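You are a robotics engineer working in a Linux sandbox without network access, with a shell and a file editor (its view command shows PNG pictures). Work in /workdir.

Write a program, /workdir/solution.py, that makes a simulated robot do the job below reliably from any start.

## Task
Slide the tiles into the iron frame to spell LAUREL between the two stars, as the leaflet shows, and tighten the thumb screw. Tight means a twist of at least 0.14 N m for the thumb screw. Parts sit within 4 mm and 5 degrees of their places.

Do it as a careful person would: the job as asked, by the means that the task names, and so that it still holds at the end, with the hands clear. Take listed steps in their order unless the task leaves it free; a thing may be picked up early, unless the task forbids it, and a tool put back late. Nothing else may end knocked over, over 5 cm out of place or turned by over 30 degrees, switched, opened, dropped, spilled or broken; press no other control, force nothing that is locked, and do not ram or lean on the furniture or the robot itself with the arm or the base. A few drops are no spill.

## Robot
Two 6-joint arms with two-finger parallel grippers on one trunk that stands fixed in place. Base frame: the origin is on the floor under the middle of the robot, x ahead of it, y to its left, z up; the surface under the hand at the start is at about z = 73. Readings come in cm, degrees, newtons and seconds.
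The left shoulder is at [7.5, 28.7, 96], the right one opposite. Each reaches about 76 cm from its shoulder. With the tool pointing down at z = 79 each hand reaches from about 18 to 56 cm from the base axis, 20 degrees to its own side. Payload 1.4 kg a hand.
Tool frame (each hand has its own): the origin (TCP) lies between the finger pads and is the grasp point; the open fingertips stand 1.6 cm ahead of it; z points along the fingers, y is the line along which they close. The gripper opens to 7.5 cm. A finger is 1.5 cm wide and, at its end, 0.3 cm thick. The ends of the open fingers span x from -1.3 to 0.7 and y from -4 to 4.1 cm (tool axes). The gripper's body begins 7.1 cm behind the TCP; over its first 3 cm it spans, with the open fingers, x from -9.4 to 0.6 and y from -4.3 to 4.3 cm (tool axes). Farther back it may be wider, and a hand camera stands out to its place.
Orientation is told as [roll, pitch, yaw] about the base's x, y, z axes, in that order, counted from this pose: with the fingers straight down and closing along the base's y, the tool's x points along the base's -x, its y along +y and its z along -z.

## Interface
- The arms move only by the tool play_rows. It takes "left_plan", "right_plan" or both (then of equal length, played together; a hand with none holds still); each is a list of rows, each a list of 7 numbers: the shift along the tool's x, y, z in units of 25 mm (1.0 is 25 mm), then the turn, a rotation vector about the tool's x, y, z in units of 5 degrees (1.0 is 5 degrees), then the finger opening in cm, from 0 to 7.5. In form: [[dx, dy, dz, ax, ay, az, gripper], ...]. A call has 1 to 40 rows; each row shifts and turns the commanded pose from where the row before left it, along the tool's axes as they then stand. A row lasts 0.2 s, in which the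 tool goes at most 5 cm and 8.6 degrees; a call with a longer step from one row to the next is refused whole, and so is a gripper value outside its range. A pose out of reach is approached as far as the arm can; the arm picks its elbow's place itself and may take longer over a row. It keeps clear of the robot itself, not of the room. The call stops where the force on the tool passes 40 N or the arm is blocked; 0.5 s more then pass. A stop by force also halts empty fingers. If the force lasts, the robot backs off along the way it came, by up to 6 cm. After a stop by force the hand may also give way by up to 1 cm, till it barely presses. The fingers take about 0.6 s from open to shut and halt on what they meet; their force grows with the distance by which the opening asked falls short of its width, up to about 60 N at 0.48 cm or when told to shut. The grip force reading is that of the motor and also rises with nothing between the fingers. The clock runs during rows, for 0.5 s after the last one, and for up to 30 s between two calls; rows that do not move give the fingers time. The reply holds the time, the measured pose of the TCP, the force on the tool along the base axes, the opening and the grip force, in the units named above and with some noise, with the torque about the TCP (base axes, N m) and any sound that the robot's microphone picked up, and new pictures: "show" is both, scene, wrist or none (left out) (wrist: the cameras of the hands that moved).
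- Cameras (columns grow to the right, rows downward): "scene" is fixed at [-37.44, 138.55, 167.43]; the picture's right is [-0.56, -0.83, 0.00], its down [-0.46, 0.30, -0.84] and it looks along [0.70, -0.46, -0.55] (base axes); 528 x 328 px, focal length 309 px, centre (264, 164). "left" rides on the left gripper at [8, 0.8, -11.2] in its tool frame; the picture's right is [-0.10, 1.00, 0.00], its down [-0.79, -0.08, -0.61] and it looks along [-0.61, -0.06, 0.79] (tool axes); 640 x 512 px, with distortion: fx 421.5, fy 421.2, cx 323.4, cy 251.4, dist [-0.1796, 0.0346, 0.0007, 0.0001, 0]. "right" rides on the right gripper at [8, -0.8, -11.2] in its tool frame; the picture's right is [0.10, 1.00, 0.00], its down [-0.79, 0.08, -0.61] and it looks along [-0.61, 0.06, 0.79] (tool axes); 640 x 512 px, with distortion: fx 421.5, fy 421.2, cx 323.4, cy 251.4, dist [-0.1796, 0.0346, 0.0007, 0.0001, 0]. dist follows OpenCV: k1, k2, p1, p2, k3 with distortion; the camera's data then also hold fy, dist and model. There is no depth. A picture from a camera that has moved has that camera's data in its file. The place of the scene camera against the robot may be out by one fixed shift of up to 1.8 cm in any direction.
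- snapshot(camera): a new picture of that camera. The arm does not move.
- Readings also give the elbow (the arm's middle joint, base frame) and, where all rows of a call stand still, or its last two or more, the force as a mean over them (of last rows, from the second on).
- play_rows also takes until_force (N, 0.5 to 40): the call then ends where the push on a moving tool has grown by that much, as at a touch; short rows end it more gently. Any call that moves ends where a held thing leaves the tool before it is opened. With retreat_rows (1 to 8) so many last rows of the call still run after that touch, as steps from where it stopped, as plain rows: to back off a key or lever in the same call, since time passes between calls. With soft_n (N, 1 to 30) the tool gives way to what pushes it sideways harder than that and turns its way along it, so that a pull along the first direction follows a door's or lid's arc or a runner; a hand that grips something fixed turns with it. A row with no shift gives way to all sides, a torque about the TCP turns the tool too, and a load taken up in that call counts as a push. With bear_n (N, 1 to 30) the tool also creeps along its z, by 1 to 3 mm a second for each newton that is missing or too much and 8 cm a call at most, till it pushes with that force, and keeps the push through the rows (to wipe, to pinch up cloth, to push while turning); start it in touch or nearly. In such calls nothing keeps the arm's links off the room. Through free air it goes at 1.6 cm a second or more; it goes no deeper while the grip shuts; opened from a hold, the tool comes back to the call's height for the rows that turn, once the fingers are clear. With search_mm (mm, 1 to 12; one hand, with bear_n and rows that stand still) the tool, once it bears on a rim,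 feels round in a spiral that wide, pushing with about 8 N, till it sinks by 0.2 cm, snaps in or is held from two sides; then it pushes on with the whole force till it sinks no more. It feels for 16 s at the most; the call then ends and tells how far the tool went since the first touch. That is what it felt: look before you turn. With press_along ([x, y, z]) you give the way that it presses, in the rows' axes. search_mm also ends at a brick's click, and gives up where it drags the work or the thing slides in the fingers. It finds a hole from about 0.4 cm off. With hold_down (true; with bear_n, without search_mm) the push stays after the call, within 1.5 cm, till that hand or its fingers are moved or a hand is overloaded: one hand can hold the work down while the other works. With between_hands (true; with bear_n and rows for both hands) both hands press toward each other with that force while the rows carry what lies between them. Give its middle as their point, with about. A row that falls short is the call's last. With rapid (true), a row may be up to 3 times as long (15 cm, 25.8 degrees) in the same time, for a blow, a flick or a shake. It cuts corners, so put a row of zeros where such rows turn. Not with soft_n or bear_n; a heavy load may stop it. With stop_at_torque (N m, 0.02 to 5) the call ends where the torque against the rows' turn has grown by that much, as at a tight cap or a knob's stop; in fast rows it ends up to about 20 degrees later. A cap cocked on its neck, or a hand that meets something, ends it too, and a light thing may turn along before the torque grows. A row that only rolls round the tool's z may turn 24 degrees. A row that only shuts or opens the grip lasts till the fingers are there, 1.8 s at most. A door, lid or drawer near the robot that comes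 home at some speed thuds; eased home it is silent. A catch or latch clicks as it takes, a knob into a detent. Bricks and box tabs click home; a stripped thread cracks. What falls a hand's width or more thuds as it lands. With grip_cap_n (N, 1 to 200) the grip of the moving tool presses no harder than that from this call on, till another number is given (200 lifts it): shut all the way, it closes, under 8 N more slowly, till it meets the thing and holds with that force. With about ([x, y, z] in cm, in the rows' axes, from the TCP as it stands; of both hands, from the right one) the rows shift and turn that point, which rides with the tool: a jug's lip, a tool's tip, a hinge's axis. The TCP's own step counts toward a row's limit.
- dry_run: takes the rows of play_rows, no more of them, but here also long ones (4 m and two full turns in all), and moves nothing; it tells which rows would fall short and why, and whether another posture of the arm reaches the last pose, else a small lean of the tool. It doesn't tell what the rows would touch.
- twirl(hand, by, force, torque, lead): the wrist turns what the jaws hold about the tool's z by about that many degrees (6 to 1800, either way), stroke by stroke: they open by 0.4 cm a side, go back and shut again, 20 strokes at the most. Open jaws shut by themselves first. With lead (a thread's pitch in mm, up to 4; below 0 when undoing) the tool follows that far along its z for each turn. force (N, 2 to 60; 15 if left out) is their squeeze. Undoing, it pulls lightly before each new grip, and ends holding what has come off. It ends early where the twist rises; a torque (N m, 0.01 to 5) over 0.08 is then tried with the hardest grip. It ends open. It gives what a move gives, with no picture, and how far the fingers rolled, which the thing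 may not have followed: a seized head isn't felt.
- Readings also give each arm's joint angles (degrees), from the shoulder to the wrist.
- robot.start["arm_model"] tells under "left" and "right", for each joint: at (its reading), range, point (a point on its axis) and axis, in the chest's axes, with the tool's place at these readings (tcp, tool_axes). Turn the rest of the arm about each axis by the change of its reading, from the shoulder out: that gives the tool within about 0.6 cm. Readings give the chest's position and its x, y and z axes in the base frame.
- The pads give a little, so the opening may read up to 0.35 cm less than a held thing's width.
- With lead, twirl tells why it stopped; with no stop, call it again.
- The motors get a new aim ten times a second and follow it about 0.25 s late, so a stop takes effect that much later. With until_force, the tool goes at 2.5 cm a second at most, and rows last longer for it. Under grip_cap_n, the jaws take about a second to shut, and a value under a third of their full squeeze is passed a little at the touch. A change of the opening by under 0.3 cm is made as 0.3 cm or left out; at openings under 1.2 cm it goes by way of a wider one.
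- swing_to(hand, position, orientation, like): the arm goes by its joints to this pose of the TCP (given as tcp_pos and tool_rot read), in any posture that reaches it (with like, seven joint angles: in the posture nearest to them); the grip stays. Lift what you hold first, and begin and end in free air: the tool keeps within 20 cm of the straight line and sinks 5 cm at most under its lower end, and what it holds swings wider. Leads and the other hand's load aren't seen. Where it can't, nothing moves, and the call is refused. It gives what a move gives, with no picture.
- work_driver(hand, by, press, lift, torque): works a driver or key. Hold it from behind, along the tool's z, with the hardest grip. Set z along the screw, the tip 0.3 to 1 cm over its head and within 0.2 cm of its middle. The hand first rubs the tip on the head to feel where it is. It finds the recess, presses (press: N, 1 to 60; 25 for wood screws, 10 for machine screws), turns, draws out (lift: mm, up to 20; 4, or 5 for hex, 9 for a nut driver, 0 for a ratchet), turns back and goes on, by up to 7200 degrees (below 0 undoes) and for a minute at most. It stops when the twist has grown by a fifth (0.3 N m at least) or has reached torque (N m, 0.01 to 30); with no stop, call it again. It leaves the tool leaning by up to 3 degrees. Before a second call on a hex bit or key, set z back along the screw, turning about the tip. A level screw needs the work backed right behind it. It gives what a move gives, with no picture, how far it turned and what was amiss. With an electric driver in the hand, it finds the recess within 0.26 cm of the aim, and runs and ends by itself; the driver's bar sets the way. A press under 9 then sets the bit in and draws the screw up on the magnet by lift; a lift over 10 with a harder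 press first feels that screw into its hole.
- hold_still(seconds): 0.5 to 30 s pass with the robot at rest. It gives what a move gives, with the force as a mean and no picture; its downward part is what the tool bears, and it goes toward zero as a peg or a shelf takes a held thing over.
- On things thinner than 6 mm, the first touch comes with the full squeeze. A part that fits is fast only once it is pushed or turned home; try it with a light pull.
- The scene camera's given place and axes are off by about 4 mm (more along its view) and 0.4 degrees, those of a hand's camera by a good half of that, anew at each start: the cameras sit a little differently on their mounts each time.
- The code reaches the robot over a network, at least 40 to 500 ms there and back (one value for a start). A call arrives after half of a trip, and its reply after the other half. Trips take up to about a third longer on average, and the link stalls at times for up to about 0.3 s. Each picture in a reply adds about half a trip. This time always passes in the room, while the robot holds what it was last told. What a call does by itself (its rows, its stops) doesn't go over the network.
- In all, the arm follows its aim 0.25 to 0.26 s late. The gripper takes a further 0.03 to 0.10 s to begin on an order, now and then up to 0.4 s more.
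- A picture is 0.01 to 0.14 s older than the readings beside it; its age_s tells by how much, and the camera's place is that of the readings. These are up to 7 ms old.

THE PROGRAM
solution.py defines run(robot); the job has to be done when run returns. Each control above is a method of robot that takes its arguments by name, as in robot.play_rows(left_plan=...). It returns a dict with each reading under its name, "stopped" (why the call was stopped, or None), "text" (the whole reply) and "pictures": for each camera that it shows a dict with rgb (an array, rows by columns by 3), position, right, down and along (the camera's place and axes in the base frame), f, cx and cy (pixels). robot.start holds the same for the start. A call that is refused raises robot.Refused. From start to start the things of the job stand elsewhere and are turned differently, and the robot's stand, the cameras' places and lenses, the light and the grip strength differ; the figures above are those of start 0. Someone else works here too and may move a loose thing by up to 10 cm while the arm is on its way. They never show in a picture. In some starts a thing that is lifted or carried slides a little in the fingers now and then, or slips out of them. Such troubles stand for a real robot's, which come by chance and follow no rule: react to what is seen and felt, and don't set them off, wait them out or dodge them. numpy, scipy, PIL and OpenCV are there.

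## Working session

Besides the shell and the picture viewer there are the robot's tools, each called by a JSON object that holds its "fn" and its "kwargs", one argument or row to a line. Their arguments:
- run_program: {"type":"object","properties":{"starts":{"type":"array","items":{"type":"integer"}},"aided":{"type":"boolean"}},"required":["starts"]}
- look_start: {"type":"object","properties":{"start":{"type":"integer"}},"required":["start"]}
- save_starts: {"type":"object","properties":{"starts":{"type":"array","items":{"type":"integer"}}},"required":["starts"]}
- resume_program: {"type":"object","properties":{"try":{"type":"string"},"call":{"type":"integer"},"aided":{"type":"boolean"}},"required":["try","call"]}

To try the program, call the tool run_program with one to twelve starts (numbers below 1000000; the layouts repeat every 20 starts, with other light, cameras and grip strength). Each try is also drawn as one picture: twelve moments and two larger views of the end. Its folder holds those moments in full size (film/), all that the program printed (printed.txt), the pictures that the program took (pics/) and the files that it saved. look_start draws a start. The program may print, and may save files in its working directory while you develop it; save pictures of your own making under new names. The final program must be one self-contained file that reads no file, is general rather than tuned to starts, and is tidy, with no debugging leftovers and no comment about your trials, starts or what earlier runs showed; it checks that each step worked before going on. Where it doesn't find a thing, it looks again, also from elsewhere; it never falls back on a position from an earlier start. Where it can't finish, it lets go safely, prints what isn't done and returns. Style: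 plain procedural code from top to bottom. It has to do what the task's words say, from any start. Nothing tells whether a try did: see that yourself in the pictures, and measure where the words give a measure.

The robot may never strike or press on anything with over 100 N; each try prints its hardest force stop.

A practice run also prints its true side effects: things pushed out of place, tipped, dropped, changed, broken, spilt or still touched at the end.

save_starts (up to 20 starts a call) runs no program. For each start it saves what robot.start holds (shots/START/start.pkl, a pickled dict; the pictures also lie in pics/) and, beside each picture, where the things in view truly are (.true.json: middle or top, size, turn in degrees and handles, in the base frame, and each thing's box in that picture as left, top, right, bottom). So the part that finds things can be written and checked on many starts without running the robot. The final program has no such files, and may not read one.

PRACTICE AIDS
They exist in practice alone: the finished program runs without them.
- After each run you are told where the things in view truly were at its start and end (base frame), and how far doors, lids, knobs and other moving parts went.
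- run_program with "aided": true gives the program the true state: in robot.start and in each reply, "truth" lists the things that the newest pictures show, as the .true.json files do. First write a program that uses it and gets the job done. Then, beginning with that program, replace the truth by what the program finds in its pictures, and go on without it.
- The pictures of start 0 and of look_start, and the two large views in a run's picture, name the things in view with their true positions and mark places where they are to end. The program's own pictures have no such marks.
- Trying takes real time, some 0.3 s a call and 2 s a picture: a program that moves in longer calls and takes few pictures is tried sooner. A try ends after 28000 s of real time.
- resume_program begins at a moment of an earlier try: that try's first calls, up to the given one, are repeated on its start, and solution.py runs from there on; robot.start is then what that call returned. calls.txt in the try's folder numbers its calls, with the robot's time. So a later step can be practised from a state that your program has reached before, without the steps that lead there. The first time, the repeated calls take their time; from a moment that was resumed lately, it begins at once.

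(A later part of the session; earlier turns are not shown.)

```bash
cd /workdir/dev && cat p3_vision.py
```

```text
# ---------------------------------------------------------------- pictures

def look(arm):
    reply = arm["robot"].snapshot(camera=arm["hand"])
    if arm["hand"] + "_tcp_pos" in reply:
        take_readings(arm, reply)
    return make_view(arm, reply["pictures"][arm["hand"]])


def make_view(arm, picture):
    """A hand camera's picture as colour layers, with its lens, its pose and what the gripper hides."""
    r, g, b = cv2.split(cv2.GaussianBlur(np.float32(picture["rgb"] / arm["tint"]), (0, 0), 0.7))
    warm = np.maximum(r, g)
    view = dict(layers=[r, b, 250 * (b - warm) / (b + warm + 20), g - 1.45 * b], green=g,
                focal=np.array([picture["f"], picture["fy"]]), centre=np.array([picture["cx"], picture["cy"]]),
                dist=np.array(picture["dist"], float), pose=chain(arm["pose"], arm["mount"]),
                hidden=np.zeros(r.shape, np.uint8))
    finger = np.array([[x, y, z] for x, z, thick in ((-0.1, 0, 0.33), (1.0, 0, 0.33), (-0.1, 6.9, 2.5), (7.0, 6.9, 2.5))
                       for y in (0, thick)]) + LEFT * arm["width"] / 2
    for side in (-1, 1):
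        hide(view, arm["pose"], finger * [1, side, 1], 3)
    hide(view, arm["pose"], [[x, y, z] for x in (0, 10) for y in (-6, -3, 0, 3, 6) for z in (8.7, 10.5)], 3)
    return view


def project(view, points):
    X = (np.asarray(points, float).reshape(-1, 3) - view["pose"][0]) @ view["pose"][1]
    x, y = np.clip(X[:, :2] / np.maximum(X[:, 2:], 1e-3), -3, 3).T
    k1, k2, p1, p2, k3 = view["dist"]
    r2 = x * x + y * y
    gain = 1 + r2 * (k1 + r2 * (k2 + r2 * k3))
    bent = np.stack([x * gain + 2 * p1 * x * y + p2 * (r2 + 2 * x * x),
                     y * gain + 2 * p2 * x * y + p1 * (r2 + 2 * y * y)], 1)
    return bent * view["focal"] + view["centre"]


def sample(image, pixels, outside=0):
    flat = pixels.reshape(-1, 2).astype(np.float32)
    grid = np.resize(flat, (len(flat) // 1000 + 1, 1000, 2))
    values = cv2.remap(image, grid, None, cv2.INTER_LINEAR, borderValue=outside)
    return values.ravel()[:len(flat)].reshape(pixels.shape[:-1])


def visible(view, pixels):
    return sample(view["hidden"], pixels, 255) == 0


def hide(view, pose, corners, margin):
    """Mark the pixels that a convex thing with these corners covers."""
    hull = cv2.convexHull(np.round(project(view, pose[0] + np.array(corners) @ pose[1].T)).astype(np.int32))
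    cv2.fillConvexPoly(view["hidden"], hull, 255)
    cv2.polylines(view["hidden"], [hull], True, 255, 2 * margin)


def flat_view(view, layer, pose, xs, ys):
    """A layer as it lies on the xy plane of the pose, and where it can be seen."""
    p, R = pose
    pixels = project(view, p + xs[:, None, None] * R[:, 0] + ys[:, None] * R[:, 1]).reshape(len(xs), len(ys), 2)
    return sample(view["layers"][layer], pixels), visible(view, pixels)


def calibrate_camera(arm):
    """Correct the camera's colours by the grey gripper, and its place on the hand by the open fingertips."""
    view, (p, R) = look(arm), arm["pose"]
    gripper = cv2.erode(view["hidden"], np.ones((25, 25))) > 0
    grey = np.array([image[gripper].mean() for image in (view["layers"][RED], view["green"], view["layers"][BLUE])])
    arm["tint"] = arm["tint"] * grey / grey.mean()
    tips = [p + R @ [-0.05, side * (arm["width"] / 2 + 0.15), 0.05] for side in (-1, 1)]
    seen = []
    for u, v in np.round(project(view, tips)).astype(int):
        patch = cv2.resize(view["green"][v - 25:v + 26, u - 25:u + 26], None, fx=4, fy=4)
        dark = patch < (np.percentile(patch, 5) + np.median(patch[:40])) / 2
        _, labels, stats, _ = cv2.connectedComponentsWithStats(dark.astype(np.uint8))
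        if len(stats) < 2:
            return False
        rows, columns = np.nonzero(labels == 1 + np.argmax(stats[1:, cv2.CC_STAT_AREA]))
        end = np.array([columns[rows < rows.min() + 12].mean() + 0.5, rows.min()])
        seen.append(end / 4 - 0.5 + [u - 25, v - 25])
    offset = np.zeros(3)
    for _ in range(3):
        miss = (seen - project(view, tips - offset)).ravel()
        J = np.array([(project(view, tips - offset - 0.01 * e) - project(view, tips - offset)).ravel()
                      for e in np.eye(3)]).T / 0.01
        offset = offset + np.linalg.lstsq(J, miss, rcond=None)[0]
    if np.abs(miss).max() > 2 or np.linalg.norm(offset) > 0.9:
        return False
    arm["mount"] = shifted(arm["mount"], R.T @ offset)
    return True


# ---------------------------------------------------------------- fitting shapes to pictures
# A shape is a function from the camera's place, in the thing's axes, to points on its edges.
# Each row holds the point, the edge's direction, the direction to its brighter side and the layer.

def edge(a, b, bright, layer, step=0.2):
    a, b = np.array(a, float), np.array(b, float)
    points = np.linspace(a, b, max(2, round(np.linalg.norm(b - a) / step)))
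    return np.c_[points, np.tile(np.r_[unit(b - a), bright, layer], (len(points), 1))]


def tile_shape(eye):
    """The long sides and the borders of the blue and yellow stripes."""
    edges = []
    for s in (-1, 1):
        for x, bright, layer in ((2.814, -s, BLUE), (3.097, s, BLUE), (3.23, -s, RED),
                                 (3.76 if s * eye[0] > 3.75 else 3.71, -s, INK)):
            edges.append(edge((s * x, -1.45, 0), (s * x, 1.45, 0), bright * AHEAD, layer, 0.3))
        edges.append(edge((-2.5, s * 1.742, 0), (2.5, s * 1.742, 0), -s * LEFT, BLUE))
    return np.vstack(edges)


def frame_shape(eye):
    """The frame's outline against the board, seen from the robot's side."""
    half, foot, wall, lip, length = 4.245, -0.655, 0.43, 0.98, 30.4
    edges = [edge((-half, a, foot), (-half, b, foot), -AHEAD, RED)
             for a, b in ((0.2, 1.1), (3.7, 5.0), (8.5, 12.0), (18.5, 22.0), (25.8, 26.9))]
    edges.append(edge((half, 0.2, wall), (half, BAY_LENGTH - 0.7, wall), AHEAD, RED))
    edges.append(edge((half, BAY_LENGTH, wall + 0.15), (half, BAY_LENGTH, lip - 0.1), -LEFT, RED))
    edges.append(edge((half, BAY_LENGTH + 0.2, lip), (half, length - 0.3, lip), AHEAD, RED, 0.4))
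    z = 0 if eye[1] > 0 else -0.2
    edges.append(edge((-3, 0, z), (3, 0, z), -LEFT, RED))
    if eye[1] < length:
        edges.append(edge((-3.8, length, lip), (3.8, length, lip), LEFT, RED))
    scroll = np.array([[4.354, 5.25, -0.18], [4.964, 8.26, -0.18], [6.566, 11.27, -0.18], [7.03, 13.6, -0.18]])
    for half_scroll in (scroll, scroll * [1, -1, 1] + 30.96 * LEFT):
        for rod in (half_scroll * [-1, 1, 1], half_scroll[1:]):
            for a, b in zip(rod, rod[1:]):
                across = unit(np.cross(b - a, a - eye))
                for out in (across, -across):
                    edges.append(edge(a + 0.15 * (b - a) + 0.19 * out, b - 0.15 * (b - a) + 0.19 * out, out, RED, 0.3))
    edges = np.vstack(edges)
    x, z = edges[:, 0], edges[:, 2]
    return edges[(x <= half) | (z + (eye[2] - z) * (x - half) / np.maximum(x - eye[0], 0.1) > lip + 0.2)]


def screw_parts():
    """Points on the rims of head, collar and thread."""
    return [np.array([[r * np.cos(a), r * np.sin(a), z - SCREW_LENGTH] for r, z in rims
                      for a in np.linspace(0, 2 * np.pi, round(50 * r), endpoint=False)]) for rims in SCREW_RIMS]


def across(sight):
    """Two axes at right angles to the line of sight, as columns."""
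    return np.linalg.svd(sight[None])[2][1:].T


def flatten(points, eye, plane):
    """Where the eye sees the points on the plane through the origin that faces it."""
    return np.float32(points @ plane / (1 - points @ eye / (eye @ eye))[..., None])


def screw_shape(eye):
    """The outline of the brass screw."""
    plane = across(eye)
    hulls = [part[cv2.convexHull(flatten(part, eye, plane), returnPoints=False)[:, 0]] for part in screw_parts()]
    edges = []
    for hull in hulls:
        others = [flatten(other, eye, plane) for other in hulls if other is not hull]
        for a, b in zip(hull, np.roll(hull, 1, 0)):
            for point in np.linspace(a, b, 2 * max(1, round(np.linalg.norm(b - a) / 0.12)) + 1)[1::2]:
                if all(cv2.pointPolygonTest(other, flatten(point, eye, plane), True) < -0.08 for other in others):
                    edges.append(np.r_[point, unit(b - a), hull.mean(0) - point, BRASS])
    return np.array(edges)


def edge_strength(view, edges, pixels, along, normal):
    """How well each of the trial pixels (edge point, trial, 2) looks like its edge."""
    strength = np.zeros(pixels.shape[:2])
    for layer, image in enumerate(view["layers"]):
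        k = edges[:, 9] == layer
        if k.any():
            for t in (-1.5, 0, 1.5):
                centre = pixels[k] + t * along[k, None]
                strength[k] += sample(image, centre + normal[k, None]) - sample(image, centre - normal[k, None])
    return strength / 3 * visible(view, pixels)


def fit(view, guess, shape, search=10, slack=5.0):
    """The pose near the guess at which the shape's edges lie on those of the picture.

    search is how many pixels, and slack about how many degrees, the guess may be off.
    Gives the pose, the share of the edge points in sight that agree, and their number.
    """
    p, R = guess
    stiffness = np.repeat([1 / 2.0, 1 / np.radians(slack)], 3) ** 2
    for stage, span in enumerate((8, 6, 4, 3, 3)):
        edges = shape(R.T @ (view["pose"][0] - p))
        points = p + edges[:, :3] @ R.T
        pixels = project(view, points)
        along = unit(project(view, points + 0.02 * edges[:, 3:6] @ R.T) - pixels + 1e-9)
        normal = along[:, ::-1] * [1, -1]
        bright = project(view, points + 0.02 * edges[:, 6:9] @ R.T) - pixels
        normal *= np.sign((normal * bright).sum(1))[:, None]
        if stage == 0:
            steps = np.arange(-search, search + 1, 2.0)
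            shifts = np.stack(np.meshgrid(steps, steps), -1).reshape(-1, 2)
            score = np.clip(edge_strength(view, edges, pixels[:, None] + shifts, along, normal), 0, 25).sum(0)
            pixels = pixels + shifts[np.argmax(cv2.GaussianBlur(score.reshape(len(steps), -1), (0, 0), 1))]
        seen = visible(view, pixels)
        if seen.sum() < 15:
            return guess, 0.0, 0
        edges, pixels, along, normal = edges[seen], pixels[seen], along[seen], normal[seen]

        offsets = np.arange(-span - 1, span + 1.1, 0.5)
        profile = edge_strength(view, edges, pixels[:, None] + offsets[:, None] * normal[:, None], along, normal)
        k = 1 + np.argmax((profile * np.exp(-0.5 * (offsets / span / 1.5) ** 2))[:, 1:-1], 1)
        before, peak, after = (profile[np.arange(len(k)), k + i] for i in (-1, 0, 1))
        found = (peak > 6) & (peak >= before) & (peak >= after)
        fine = 0.25 * found * (before - after) / np.minimum(before - 2 * peak + after, -1e-6)
        targets = pixels + (offsets[k] + fine)[:, None] * normal

        for scale in (span, span / 2, span / 4):
            points = p + edges[:, :3] @ R.T
            pixels = project(view, points)
            miss = ((targets - pixels) * normal).sum(1)
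            nudges = [*np.eye(3), *(np.cross(e, points - p) for e in np.eye(3))]
            J = np.stack([((project(view, points + 1e-4 * n) - pixels) * normal).sum(1) for n in nudges], 1) / 1e-4
            weight = found / (1 + (miss / scale) ** 2) ** 2
            back = np.r_[guess[0] - p, turn_of(guess[1] @ R.T)]
            step = np.linalg.solve(J.T @ (weight[:, None] * J) + np.diag(stiffness),
                                   J.T @ (weight * miss) + stiffness * back)
            p, R = p + step[:3], turn(step[3:]) @ R
    good = found & (np.abs(miss) < 1.2)
    return (p, R), good.mean(), good.sum()


# ---------------------------------------------------------------- finding the things

def glyph(letter):
    k = GLYPH_NAMES.index(letter)
    cells = np.array([[".+#".index(c) / 2 for c in row.split()[k]] for row in GLYPHS.split("\n")[1:-1]], np.float32)
    return cv2.GaussianBlur(cv2.resize(cells, (60, 75)), (0, 0), 1.5)


def ink_on(view, pose, half_width=1.5):
    """The dark strokes round the origin of the pose, upright and in the scale of the glyphs."""
    red, seen = flat_view(view, RED, pose, np.linspace(2.22, -2.22, 75),
                          np.linspace(half_width + 0.175, -half_width - 0.175, round(half_width * 40) + 8))
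    white = cv2.morphologyEx(red, cv2.MORPH_CLOSE, np.ones((21, 25)))
    ink = np.clip(((white - red) / (white + 10) - 0.1) / 0.3, 0, 1) * seen
    return cv2.GaussianBlur(ink, (0, 0), 2)[:, 4:-4], seen[:, 4:-4]


def likeness(a, b, seen):
    if seen.mean() < 0.6:
        return 0.0
    a, b = a[seen] - a[seen].mean(), b[seen] - b[seen].mean()
    return a @ b / np.sqrt((a @ a + 1) * (b @ b + 1))


def read_tile(view, guess, search, slack=10.0):
    """The tile near the guess as (letter, pose), or None."""
    pose, share, count = fit(view, guess, tile_shape, search, slack)
    if share < 0.7 or count < 70:
        return None
    ink, seen = ink_on(view, pose)
    scores = [(likeness(ink, glyph(letter)[::way, ::way], seen), letter, way)
              for letter in GLYPH_NAMES for way in ((1,) if letter == "*" else (1, -1))]
    (best, letter, way), (second, _, _) = sorted(scores, reverse=True)[:2]
    if best < 0.7 or best - second < 0.06:
        return None
    return letter, pose if way > 0 else chain(pose, at(yaw=180))


def table_map(view, layer, height, cell):
    """A layer as seen from above at this height, and the function from its cells to places."""
    corner = np.array([15.0, view["pose"][0][1] - 40])
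    image, seen = flat_view(view, layer, at(*corner, height), np.arange(0, 58, cell), np.arange(0, 80, cell))
    return image, seen, lambda cells: corner + cell * np.asarray(cells)


def find_tiles(view):
    """All tiles in sight, found by their pairs of blue stripes."""
    height, eye = TABLE + 3, view["pose"][0]
    ink, seen, place = table_map(view, INK, height, 0.1)
    _, labels, stats, _ = cv2.connectedComponentsWithStats(((ink > 30) & seen).astype(np.uint8))
    stripes, tiles = [], []
    for k in np.flatnonzero((stats[:, cv2.CC_STAT_AREA] > 40) & (stats[:, cv2.CC_STAT_AREA] < 450)):
        points = place(np.argwhere(labels == k))
        spread, axes = np.linalg.eigh(np.cov(points.T))
        width, length = np.sqrt(12 * np.abs(spread))
        if width < 1.2 and 2.2 < length < 4.8:
            stripes.append((points.mean(0), axes[:, 1], length))
    for i, (a, axis_a, length_a) in enumerate(stripes):
        for b, axis_b, length_b in stripes[:i]:
            apart, way = np.linalg.norm(b - a), unit(b - a if b[0] > a[0] else a - b)
            if (5.2 < apart < 9 and 1.5 < 2 * apart / (length_a + length_b) < 2.6
                    and max(abs(way @ axis_a), abs(way @ axis_b)) < 0.35):
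                middle = eye + (np.r_[(a + b) / 2, height] - eye) * 6.97 / apart
                tile = read_tile(view, at(*middle, yaw=np.degrees(np.arctan2(way[1], way[0]))), 4)
                if tile:
                    tiles.append(tile)
    return tiles


def fit_frame(view, guess, search):
    """The frame near the guess, laid level about the place of its channel nearest to the camera, or None."""
    pose, share, count = fit(view, guess, frame_shape, search, 2.0)
    if share < 0.6 or count < 55 or tilt_of(pose[1]) > 5:
        return None
    near = at(y=np.clip(seen_from(pose, view["pose"])[0][1], 0, CHANNEL_LENGTH))
    return chain(at(*chain(pose, near)[0], yaw=angles_of(pose[1])[2]), undo(near))


def find_frame(view):
    """The frame, found by the dark rectangle of its open end, or None."""
    height, cell = TABLE + 2.4, 0.25
    red, seen, place = table_map(view, RED, height, cell)
    dark = (seen * np.where(red < 0.42 * np.percentile(red[seen], 85), 1, -1)).astype(np.float32)
    x, y = np.mgrid[-40:41, -40:41] * cell
    best = []
    for yaw in range(-30, 31, 3):
        u, v, _ = np.tensordot(angles(yaw=-yaw)[:, :2], [x, y + 4], 1)
        inside, around = (abs(u) < 4.2) & (v > 0) & (v < 12), (abs(u) < 6.2) & (v > -2.5) & (v < 6)
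        pattern = (inside / inside.sum() - (around & ~inside) / (around & ~inside).sum()).astype(np.float32)
        score = cv2.filter2D(dark, -1, pattern, borderType=cv2.BORDER_CONSTANT)
        best.append((score.max(), yaw, np.unravel_index(score.argmax(), score.shape)))
    score, yaw, cells = max(best)
    return fit_frame(view, at(*(place(cells) - [0, 4]), height - 0.2, yaw=yaw), 14) if score > 1.2 else None


def fit_screw(view, guess, search, slack, held=False):
    """The screw near the guess, or None. Between shut fingers its rim shows against them."""
    if held:
        view = dict(view, hidden=np.zeros_like(view["hidden"]))
    (p, R), share, _ = fit(view, guess, screw_shape, search, slack)
    span = np.linspace(-0.5, 0.5, 6)
    brass = brass_on(view, (p, across(p - view["pose"][0])), span)
    if share < 0.45 or brass.mean() < 0.2:
        return None
    return p, turn(np.cross(guess[1][:, 2], R[:, 2])) @ guess[1]


def brass_on(view, pose, span):
    """A square of the pose's xy plane with 1 for brass, -1 for anything else and 0 where it is hidden."""
    (brass, seen), (red, _) = (flat_view(view, layer, pose, span, span) for layer in (BRASS, RED))
    return np.float32(seen * np.clip((brass / (red + 20) - 0.1) / 0.05, -1, 1))


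def spot_screw(view):
    """Roughly where the screw's head is, found as a brass disc, or None."""
    height, cell = TABLE + 3, 0.15
    brass, seen, place = table_map(view, BRASS, height, cell)
    brass = 250 * brass / (table_map(view, RED, height, cell)[0] + 20)
    radius = np.hypot(*np.mgrid[-20:21, -20:21]) * cell
    disc, ring = radius < 1.2, (radius > 2.1) & (radius < 3)
    score = cv2.filter2D(brass, -1, disc / disc.sum()) - cv2.filter2D(np.maximum(brass, -20), -1, ring / ring.sum())
    score *= cv2.erode(seen.astype(np.uint8), disc.astype(np.uint8))
    return np.r_[place(np.unravel_index(score.argmax(), score.shape)), height] if score.max() > 20 else None


def find_screw(view, near, votes=0.0):
    """The screw near this place, however it lies, or None.

    Each of SCREW_POSES gets as its votes the area of brass that its outline covers.
    An array of votes collects them over pictures from several sides.
    """
    cell, eye = 0.1, view["pose"][0] - near
    plane, parts = across(eye), screw_parts()
    brass = brass_on(view, (near, plane), cell * np.arange(-50, 51))
    matches = []
    for tilt, yaw, bonus in SCREW_POSES:
        R, tries = angles(pitch=tilt, yaw=yaw), []
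        for size in 1.04 ** np.arange(-6, 7):
            cover = np.zeros((57, 57), np.uint8)
            for part in parts:
                corners = 28 + size * flatten(part @ R.T, eye / size, plane)[:, ::-1] / cell
                cv2.fillConvexPoly(cover, cv2.convexHull(np.int32(16 * corners)), 255, cv2.LINE_AA, 4)
            _, area, _, (j, i) = cv2.minMaxLoc(cv2.matchTemplate(brass, np.float32(cover / 255), cv2.TM_CCORR))
            tries.append((area * cell ** 2, view["pose"][0] + (plane @ [i - 22, j - 22] * cell - eye) / size))
        area, place = max(tries, key=lambda match: match[0])
        matches.append((area + bonus, (place, R)))
    votes += np.array([area for area, _ in matches])
    screw = fit_screw(view, matches[np.argmax(votes)][1], 4, 6.0)
    return screw if screw and TABLE - 1.5 < screw[0][2] < TABLE + 6.5 else None


def find_hole(view, floor):
    """The pose of the screw hole, found as a dark disc near the origin of this pose of the floor, or None."""
    cell = 0.03
    span = cell * np.arange(-32, 33)
    red, seen = flat_view(view, RED, floor, span, span)
    if seen.mean() < 0.5:
        return None
    dark = seen * np.clip(1 - red / np.percentile(red[seen], 45), 0, 0.5)
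    radius = cell * np.hypot(*np.mgrid[-18:19, -18:19])
    disc, ring = radius < 0.3, (radius > 0.34) & (radius < 0.54)
    score = cv2.filter2D(dark, -1, disc / disc.sum() - ring / ring.sum())[16:-16, 16:-16]
    i, j = np.unravel_index(score.argmax(), score.shape)
    return chain(floor, at(span[i + 16], span[j + 16])) if score.max() > 0.18 else None


def tile_in_channel(view, frame, letter, low, high):
    """Where between low and high along the channel this letter stands upright, or None."""
    half = (high - low) / 2 + 1.5
    ink, seen = ink_on(view, chain(frame, at(0, (low + high) / 2, TILE_THICKNESS)), half)
    pattern = glyph(letter)
    scores = [likeness(ink[:, k:k + 60], pattern, seen[:, k:k + 60]) for k in range(ink.shape[1] - 59)]
    return high - 0.05 * np.argmax(scores) if max(scores) > 0.7 else None
```

```bash
cd /workdir/dev && cat p4_job.py
```

```text
# ---------------------------------------------------------------- looking round

class Stuck(Exception):
    """The job cannot go on."""


def take_arm(job, hand):
    """The arm of this hand, once the other one is out of its way."""
    park(job["left" if hand == "right" else "right"])
    return job[hand]


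def apart(a, b):
    return np.linalg.norm((a[0] - b[0])[:2])


def forget_tile(job, pose):
    job["tiles"] = [tile for tile in job["tiles"] if apart(tile[1], pose) > 2.5]


def note_tile(job, letter, pose):
    forget_tile(job, pose)
    job["tiles"].append((letter, pose))


def home_of(index):
    return CHANNEL_LENGTH - (index + 0.5) * TILE_WIDTH


def loose_tiles(job, letter):
    """The known tiles with this letter that are not yet at home in the frame."""
    def at_home(pose):
        (x, y, _), R = seen_from(job["frame"], pose)
        return abs(x) < 1.5 and R[0, 0] > 0.98 and any(SIGN[k] == letter and abs(y - home_of(k)) < 2.5
                                                       for k in range(job["placed"]))
    return [pose for name, pose in job["tiles"] if name == letter and not at_home(pose)]


def level(arm, view, up):
    """Take this direction of the view for the vertical, which tells how the arm's readings lean."""
    arm.update(bend=turn(np.cross(unit(up), UP)) @ arm["bend"], levelled=True)
    take_readings(arm, arm["reply"])
    view["pose"] = chain(arm["pose"], arm["mount"])


def scan(job, arm):
    """Note all that this hand's camera sees."""
    view = look(arm)
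    tiles = find_tiles(view)
    if len(tiles) > 1 and not arm["levelled"]:
        level(arm, view, np.median([pose[1][:, 2] for _, pose in tiles], axis=0))
        tiles = find_tiles(view)
    for tile in tiles:
        note_tile(job, *tile)
    place = spot_screw(view)
    if place is not None and find_screw(view, place):
        job["screw"] = at(*place)
    if arm["hand"] == "right":
        job["frame"] = find_frame(view) or job["frame"]


def view_of(arm, x, y):
    """A pose from which the camera sees this place and its surroundings below the fingertips."""
    poses = [chain(at(x, y, TABLE + 3, pitch=-pitch), at(-5, 0, 20)) for pitch in (10, 15, 20, 25, 30)]
    return next((pose for pose in poses if in_reach(arm, pose)), None)


def search(job, what, found, near=None):
    """Look over the table from one place after another, beginning near a given pose, until found()."""
    places = [(x, side * y) for x, y in ((50, 22), (46, 10), (60, 28), (34, 8), (44, 40), (60, 8), (32, 28))
              for side in (1, -1)]
    if near:
        places = [near[0][:2]] + sorted(places, key=lambda place: np.linalg.norm(near[0][:2] - place))
    for x, y in places:
        if found():
            return
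        hand = "left" if y > 4 else "right"
        pose = view_of(job[hand], x, y)
        if pose:
            arm = take_arm(job, hand)
            arm["grip"] = WIDE
            travel(arm, pose, CLEAR, pace=4)
            scan(job, arm)
    if not found():
        raise Stuck(what + " is nowhere to be seen")


def measure_frame(job, view, tile):
    """Bring the frame's pose up to date from a close picture with this tile before it. True if it shows the frame."""
    hide(view, tile, [[x * TILE_LENGTH, y * TILE_WIDTH, z] for x in (-0.5, 0.5) for y in (-0.5, 0.5)
                      for z in (0, -TILE_THICKNESS)], 2)
    frame = fit_frame(view, job["frame"], 24) or find_frame(view)
    job["frame"] = frame or job["frame"]
    return frame is not None


def measure_tile(view, letter, guess):
    """The pose of the tile with this letter that lies at the guess or near it, or None."""
    tile = read_tile(view, guess, 30)
    if tile and tile[0] == letter:
        return tile[1]
    poses = [pose for name, pose in find_tiles(view) if name == letter and apart(pose, guess) < 3]
    return poses[0] if poses else None


# ---------------------------------------------------------------- tiles

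def tile_grasps(flips=(0,)):
    """Poses of the hand on a tile. Leaning the fingers forward lets the arm reach farther."""
    return [chain(at(yaw=flip), at(-0.8, 0, 0.15 - TILE_THICKNESS, pitch=-lean))
            for lean in (22, 28, 34, 12, 0, -12) for flip in flips]


def backed_off(pose, by=3.5):
    return chain(pose, at(z=by))


def can_take(arm, tile, grasp):
    return in_reach(arm, chain(tile, grasp), backed_off(chain(tile, grasp)))


def grasp_for_frame(job, tile):
    """A grasp with which the right hand can take this tile and set it into the frame, or None."""
    bay = chain(job["frame"], at(0, 3, TILE_THICKNESS, pitch=NOSE_DOWN))
    return next((grasp for grasp in tile_grasps() if can_take(job["right"], tile, grasp)
                 and in_reach(job["right"], chain(bay, grasp))), None)


def is_seated(job, tile):
    """Whether the tile lies upright on the floor of the bay."""
    (x, y, z), R = seen_from(job["frame"], tile)
    rises_by = z + np.abs(R[2, :2]) @ [TILE_LENGTH / 2, TILE_WIDTH / 2] - TILE_THICKNESS
    return abs(x) < 0.6 and 1.5 < y < BAY_LENGTH and R[0, 0] > 0.99 and rises_by < 0.28


def hover_over(job, arm, letter, tile, grasp):
    """Bring the open hand over the tile and give its pose as seen from there, or None."""
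    forget_tile(job, tile)
    arm["grip"] = TILE_WIDTH + 2
    travel(arm, backed_off(chain(tile, grasp)), CLEAR)
    view = look(arm)
    seen = measure_tile(view, letter, tile)
    if seen and tilt_of(seen[1]) < 2:
        level(arm, view, seen[1][:, 2] + UP)
        seen = measure_tile(view, letter, seen)
    if seen is None:
        search(job, f"the {letter} tile", lambda: loose_tiles(job, letter), near=tile)
        return None
    note_tile(job, letter, seen)
    if arm["hand"] == "right" and apart(seen, chain(job["frame"], at(y=3))) < 3:
        measure_frame(job, view, seen)
    return seen


def pick_tile(job, arm, letter, tile, grasp):
    """Take the tile below the hand and lift it. Gives its pose in the hand, or None."""
    move(arm, backed_off(chain(tile, grasp), 1.8), chain(tile, grasp), pace=1.0)
    for _ in range(3):
        tile = measure_tile(look(arm), letter, tile)
        if tile is None:
            break
        miss = tile[1].T @ (arm["pose"][0] - chain(tile, grasp)[0])
        if abs(miss[0]) < 0.5 and abs(miss[1]) < 0.4 and abs(miss[2]) < 0.15:
            break
        move(arm, chain(tile, grasp), pace=1.0, touching=True)
    if tile is not None:
        set_grip(arm, 0, grip_cap_n=TILE_SQUEEZE)
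        if abs(arm["width"] - TILE_WIDTH) < 0.45 and rise(arm, max(1.2, CARRY - arm["pose"][0][2])):
            lifted = measure_tile(look(arm), letter, chain(arm["pose"], undo(grasp)))
            if lifted and np.linalg.norm(seen_from(lifted, arm["pose"])[0] - grasp[0]) < 1.5:
                forget_tile(job, tile)
                return seen_from(arm["pose"], lifted)
    return None


def let_go(arm):
    """Open the fingers a little and lift them clear."""
    set_grip(arm, min(WIDE, max(arm["width"] + 1, TILE_WIDTH + 1)))
    rise(arm, 2.5)


def lost_tile(job, arm, letter):
    """Withdraw from a tile that is not held as it should be, and find where it lies now."""
    where = arm["pose"]
    if abs(arm["width"] - TILE_WIDTH) < 0.45:
        move(arm, (np.r_[where[0][:2], TABLE], where[1]), pace=0.5, touching=True, until_force=8)
    let_go(arm)
    job["tiles"] = [tile for tile in job["tiles"] if tile[0] != letter or apart(tile[1], where) > 6]
    known = len(loose_tiles(job, letter))
    search(job, f"the {letter} tile", lambda: len(loose_tiles(job, letter)) > known, near=where)


def plan_relay(job, tile):
    """A hand, a grasp and a pose on the free table from which the right hand can go on with the tile."""
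    others = [pose for _, pose in job["tiles"] if apart(pose, tile) > 1] + [job["screw"]] * bool(job["screw"])
    spots = [at(job["frame"][0][0] - 13.5, y, TABLE + TILE_THICKNESS, yaw=yaw)
             for y in (0, -9, 9) for yaw in (0, 45, -45, 90, -90)]
    spots = [spot for spot in spots if all(apart(spot, other) > 8.5 for other in others)]
    for hand in ("left", "right") if tile[0][1] > 0 else ("right", "left"):
        for grasp in tile_grasps(flips=(0, 180)):
            if can_take(job[hand], tile, grasp):
                for spot in spots:
                    if can_take(job[hand], spot, grasp) and grasp_for_frame(job, spot):
                        return hand, grasp, spot
    raise Stuck("a tile lies out of reach")


def relay_tile(job, letter, tile):
    """Move a tile that is too far or the wrong way round to the free table in front of the frame."""
    hand, grasp, spot = plan_relay(job, tile)
    arm = take_arm(job, hand)
    tile = hover_over(job, arm, letter, tile, grasp)
    if tile is None:
        return
    held = pick_tile(job, arm, letter, tile, grasp)
    if held:
        goal = chain(spot, undo(held))
        if travel(arm, shifted(goal, 1.2 * UP), CARRY, pace=2.5):
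            move(arm, shifted(goal, -0.5 * UP), pace=0.5, touching=True)
            note_tile(job, letter, chain(arm["pose"], held))
            return let_go(arm)
    lost_tile(job, arm, letter)


def seat_tile(job, arm, letter, held):
    """Set the held tile into the open bay: far end first, up against the far wall, then level.

    Gives the tile's pose after letting go, or None if it did not get that far.
    """
    room = min(BAY_LENGTH, home_of(job["placed"]) + TILE_WIDTH / 2 - 0.5)
    y = room - TILE_WIDTH / 2 - 0.65

    def hand_at(x, z, pitch):
        far_edge = at(TILE_LENGTH / 2, 0, -TILE_THICKNESS)
        return chain(job["frame"], at(TILE_LENGTH / 2 + x, y, z, pitch=pitch), undo(far_edge), undo(held))

    if not travel(arm, hand_at(-0.35, 2.0, NOSE_DOWN), CARRY, pace=2.5):
        return None
    for height in (1.0, 1.0, 1.0, 1.0):
        view = look(arm)
        tile = measure_tile(view, letter, chain(arm["pose"], held))
        if tile is None or not measure_frame(job, view, tile):
            return None
        held = seen_from(arm["pose"], tile)
        miss = hand_at(-0.35, height, NOSE_DOWN)[0] - arm["pose"][0]
        if np.abs(miss[:2]).max() < 0.2 and abs(miss[2]) < 0.5:
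            break
        if not move(arm, hand_at(-0.35, height, NOSE_DOWN), pace=0.8):
            return None
    move(arm, hand_at(-0.35, -0.3, NOSE_DOWN), hand_at(0.4, -0.3, NOSE_DOWN), hand_at(0.4, -0.3, 0),
         pace=0.4, touching=True)
    set_grip(arm, PUSH_OPENING)
    view = look(arm)
    tile = measure_tile(view, letter, chain(job["frame"], at(0, y, TILE_THICKNESS)))
    return tile if tile and measure_frame(job, view, tile) else None


def pusher(frame, y, height, lean):
    """The hand's pose with the right fingertip here in the channel and the left one above the tiles."""
    return chain(frame, at(-1.0, y, height, roll=17, pitch=-lean), at(y=PUSH_OPENING / 2))


def pushing_tip(arm, frame):
    return seen_from(frame, chain(arm["pose"], at(y=-arm["width"] / 2)))[0]


def plan_push(job, hands, start, end):
    """The first of these hands, with its lean, that can push from start to end without stretching."""
    for elbow in (58, 45, 30):
        for hand in hands:
            for lean in (22, 28, 34):
                if in_reach(job[hand], *(pusher(job["frame"], y, 0, lean) for y in (start, end)), elbow=elbow):
                    return hand, lean
    raise Stuck("the channel is out of reach")


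def measure_channel(view, frame, letter, low, expected, high):
    """The frame, its floor set by the tile with this letter, and the tile's place along it or None."""
    frame = fit_frame(view, frame, 36) or frame
    y = tile_in_channel(view, frame, letter, low, high)
    tile = measure_tile(view, letter, chain(frame, at(0, y or expected, TILE_THICKNESS)))
    if tile is None:
        return frame, y
    x, y, z = seen_from(frame, tile)[0]
    return chain(frame, at(x, 0, z - TILE_THICKNESS)), y


def push_home(job, letter, y):
    """Slide the tile that is this far along the channel up to the others. Gives how far it got."""
    arm, frame, home = job["right"], job["frame"], home_of(job["placed"])
    half, in_sight, stalls = TILE_WIDTH / 2, True, 0
    while stalls < 4:
        side, way = y - half, home + 1.5 - y
        end = side + way / np.ceil(way / 8.5)
        hand, lean = plan_push(job, (arm["hand"], "left", "right"), side, end)
        pushing = in_sight and hand == arm["hand"]
        arm = take_arm(job, hand)
        arm["grip"] = PUSH_OPENING
        if pushing:
            _, tip, height = pushing_tip(arm, frame)
            if height > 0.6 or not -1.2 < tip - side < 0.15:
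                tip = side - 0.7
                travel(arm, pusher(frame, tip, 0.2, lean), frame[0][2] + 2, pace=1.0)
            else:
                move(arm, pusher(frame, tip, 0.2, lean), pace=1.0, touching=True)
            move(arm, pusher(frame, end, 0.2, lean), pace=0.8, touching=True, until_force=10)
        else:
            travel(arm, pusher(frame, side - 0.7, 2.0 + stalls, lean), CLEAR)
        expected = np.clip(pushing_tip(arm, frame)[1] + half, y, home)
        frame, seen = measure_channel(look(arm), frame, letter, y - 1.5, expected, home + 1)
        in_sight = seen is not None
        stalls += not in_sight or (pushing and seen < y + 0.5)
        y = seen or y
        if pushing and in_sight and end > home - half + 1 and y > home - 0.6:
            break
    move(arm, shifted(arm["pose"], -0.7 * frame[1][:, 1]), pace=1.0, touching=True)
    return y


def insert_tile(job, letter):
    """One go at the next tile, from wherever it lies. True once it is at home."""
    search(job, f"the {letter} tile", lambda: loose_tiles(job, letter))
    tile = min(loose_tiles(job, letter), key=lambda pose: (not is_seated(job, pose),
                                                          grasp_for_frame(job, pose) is None, -pose[0][0]))
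    grasp = grasp_for_frame(job, tile)
    if grasp is None:
        relay_tile(job, letter, tile)
        return False
    arm = take_arm(job, "right")
    tile = hover_over(job, arm, letter, tile, grasp)
    if tile is None:
        return False
    held = pick_tile(job, arm, letter, tile, grasp)
    tile = held and seat_tile(job, arm, letter, held)
    if not (tile and is_seated(job, tile)):
        lost_tile(job, arm, letter)
        return False
    y = push_home(job, letter, seen_from(job["frame"], tile)[0][1])
    if y > home_of(job["placed"]) - 1.5:
        return True
    if y + TILE_WIDTH / 2 > BAY_LENGTH + 0.3:
        raise Stuck(f"the {letter} tile jams in the channel")
    note_tile(job, letter, chain(job["frame"], at(0, y, TILE_THICKNESS)))
    return False
```

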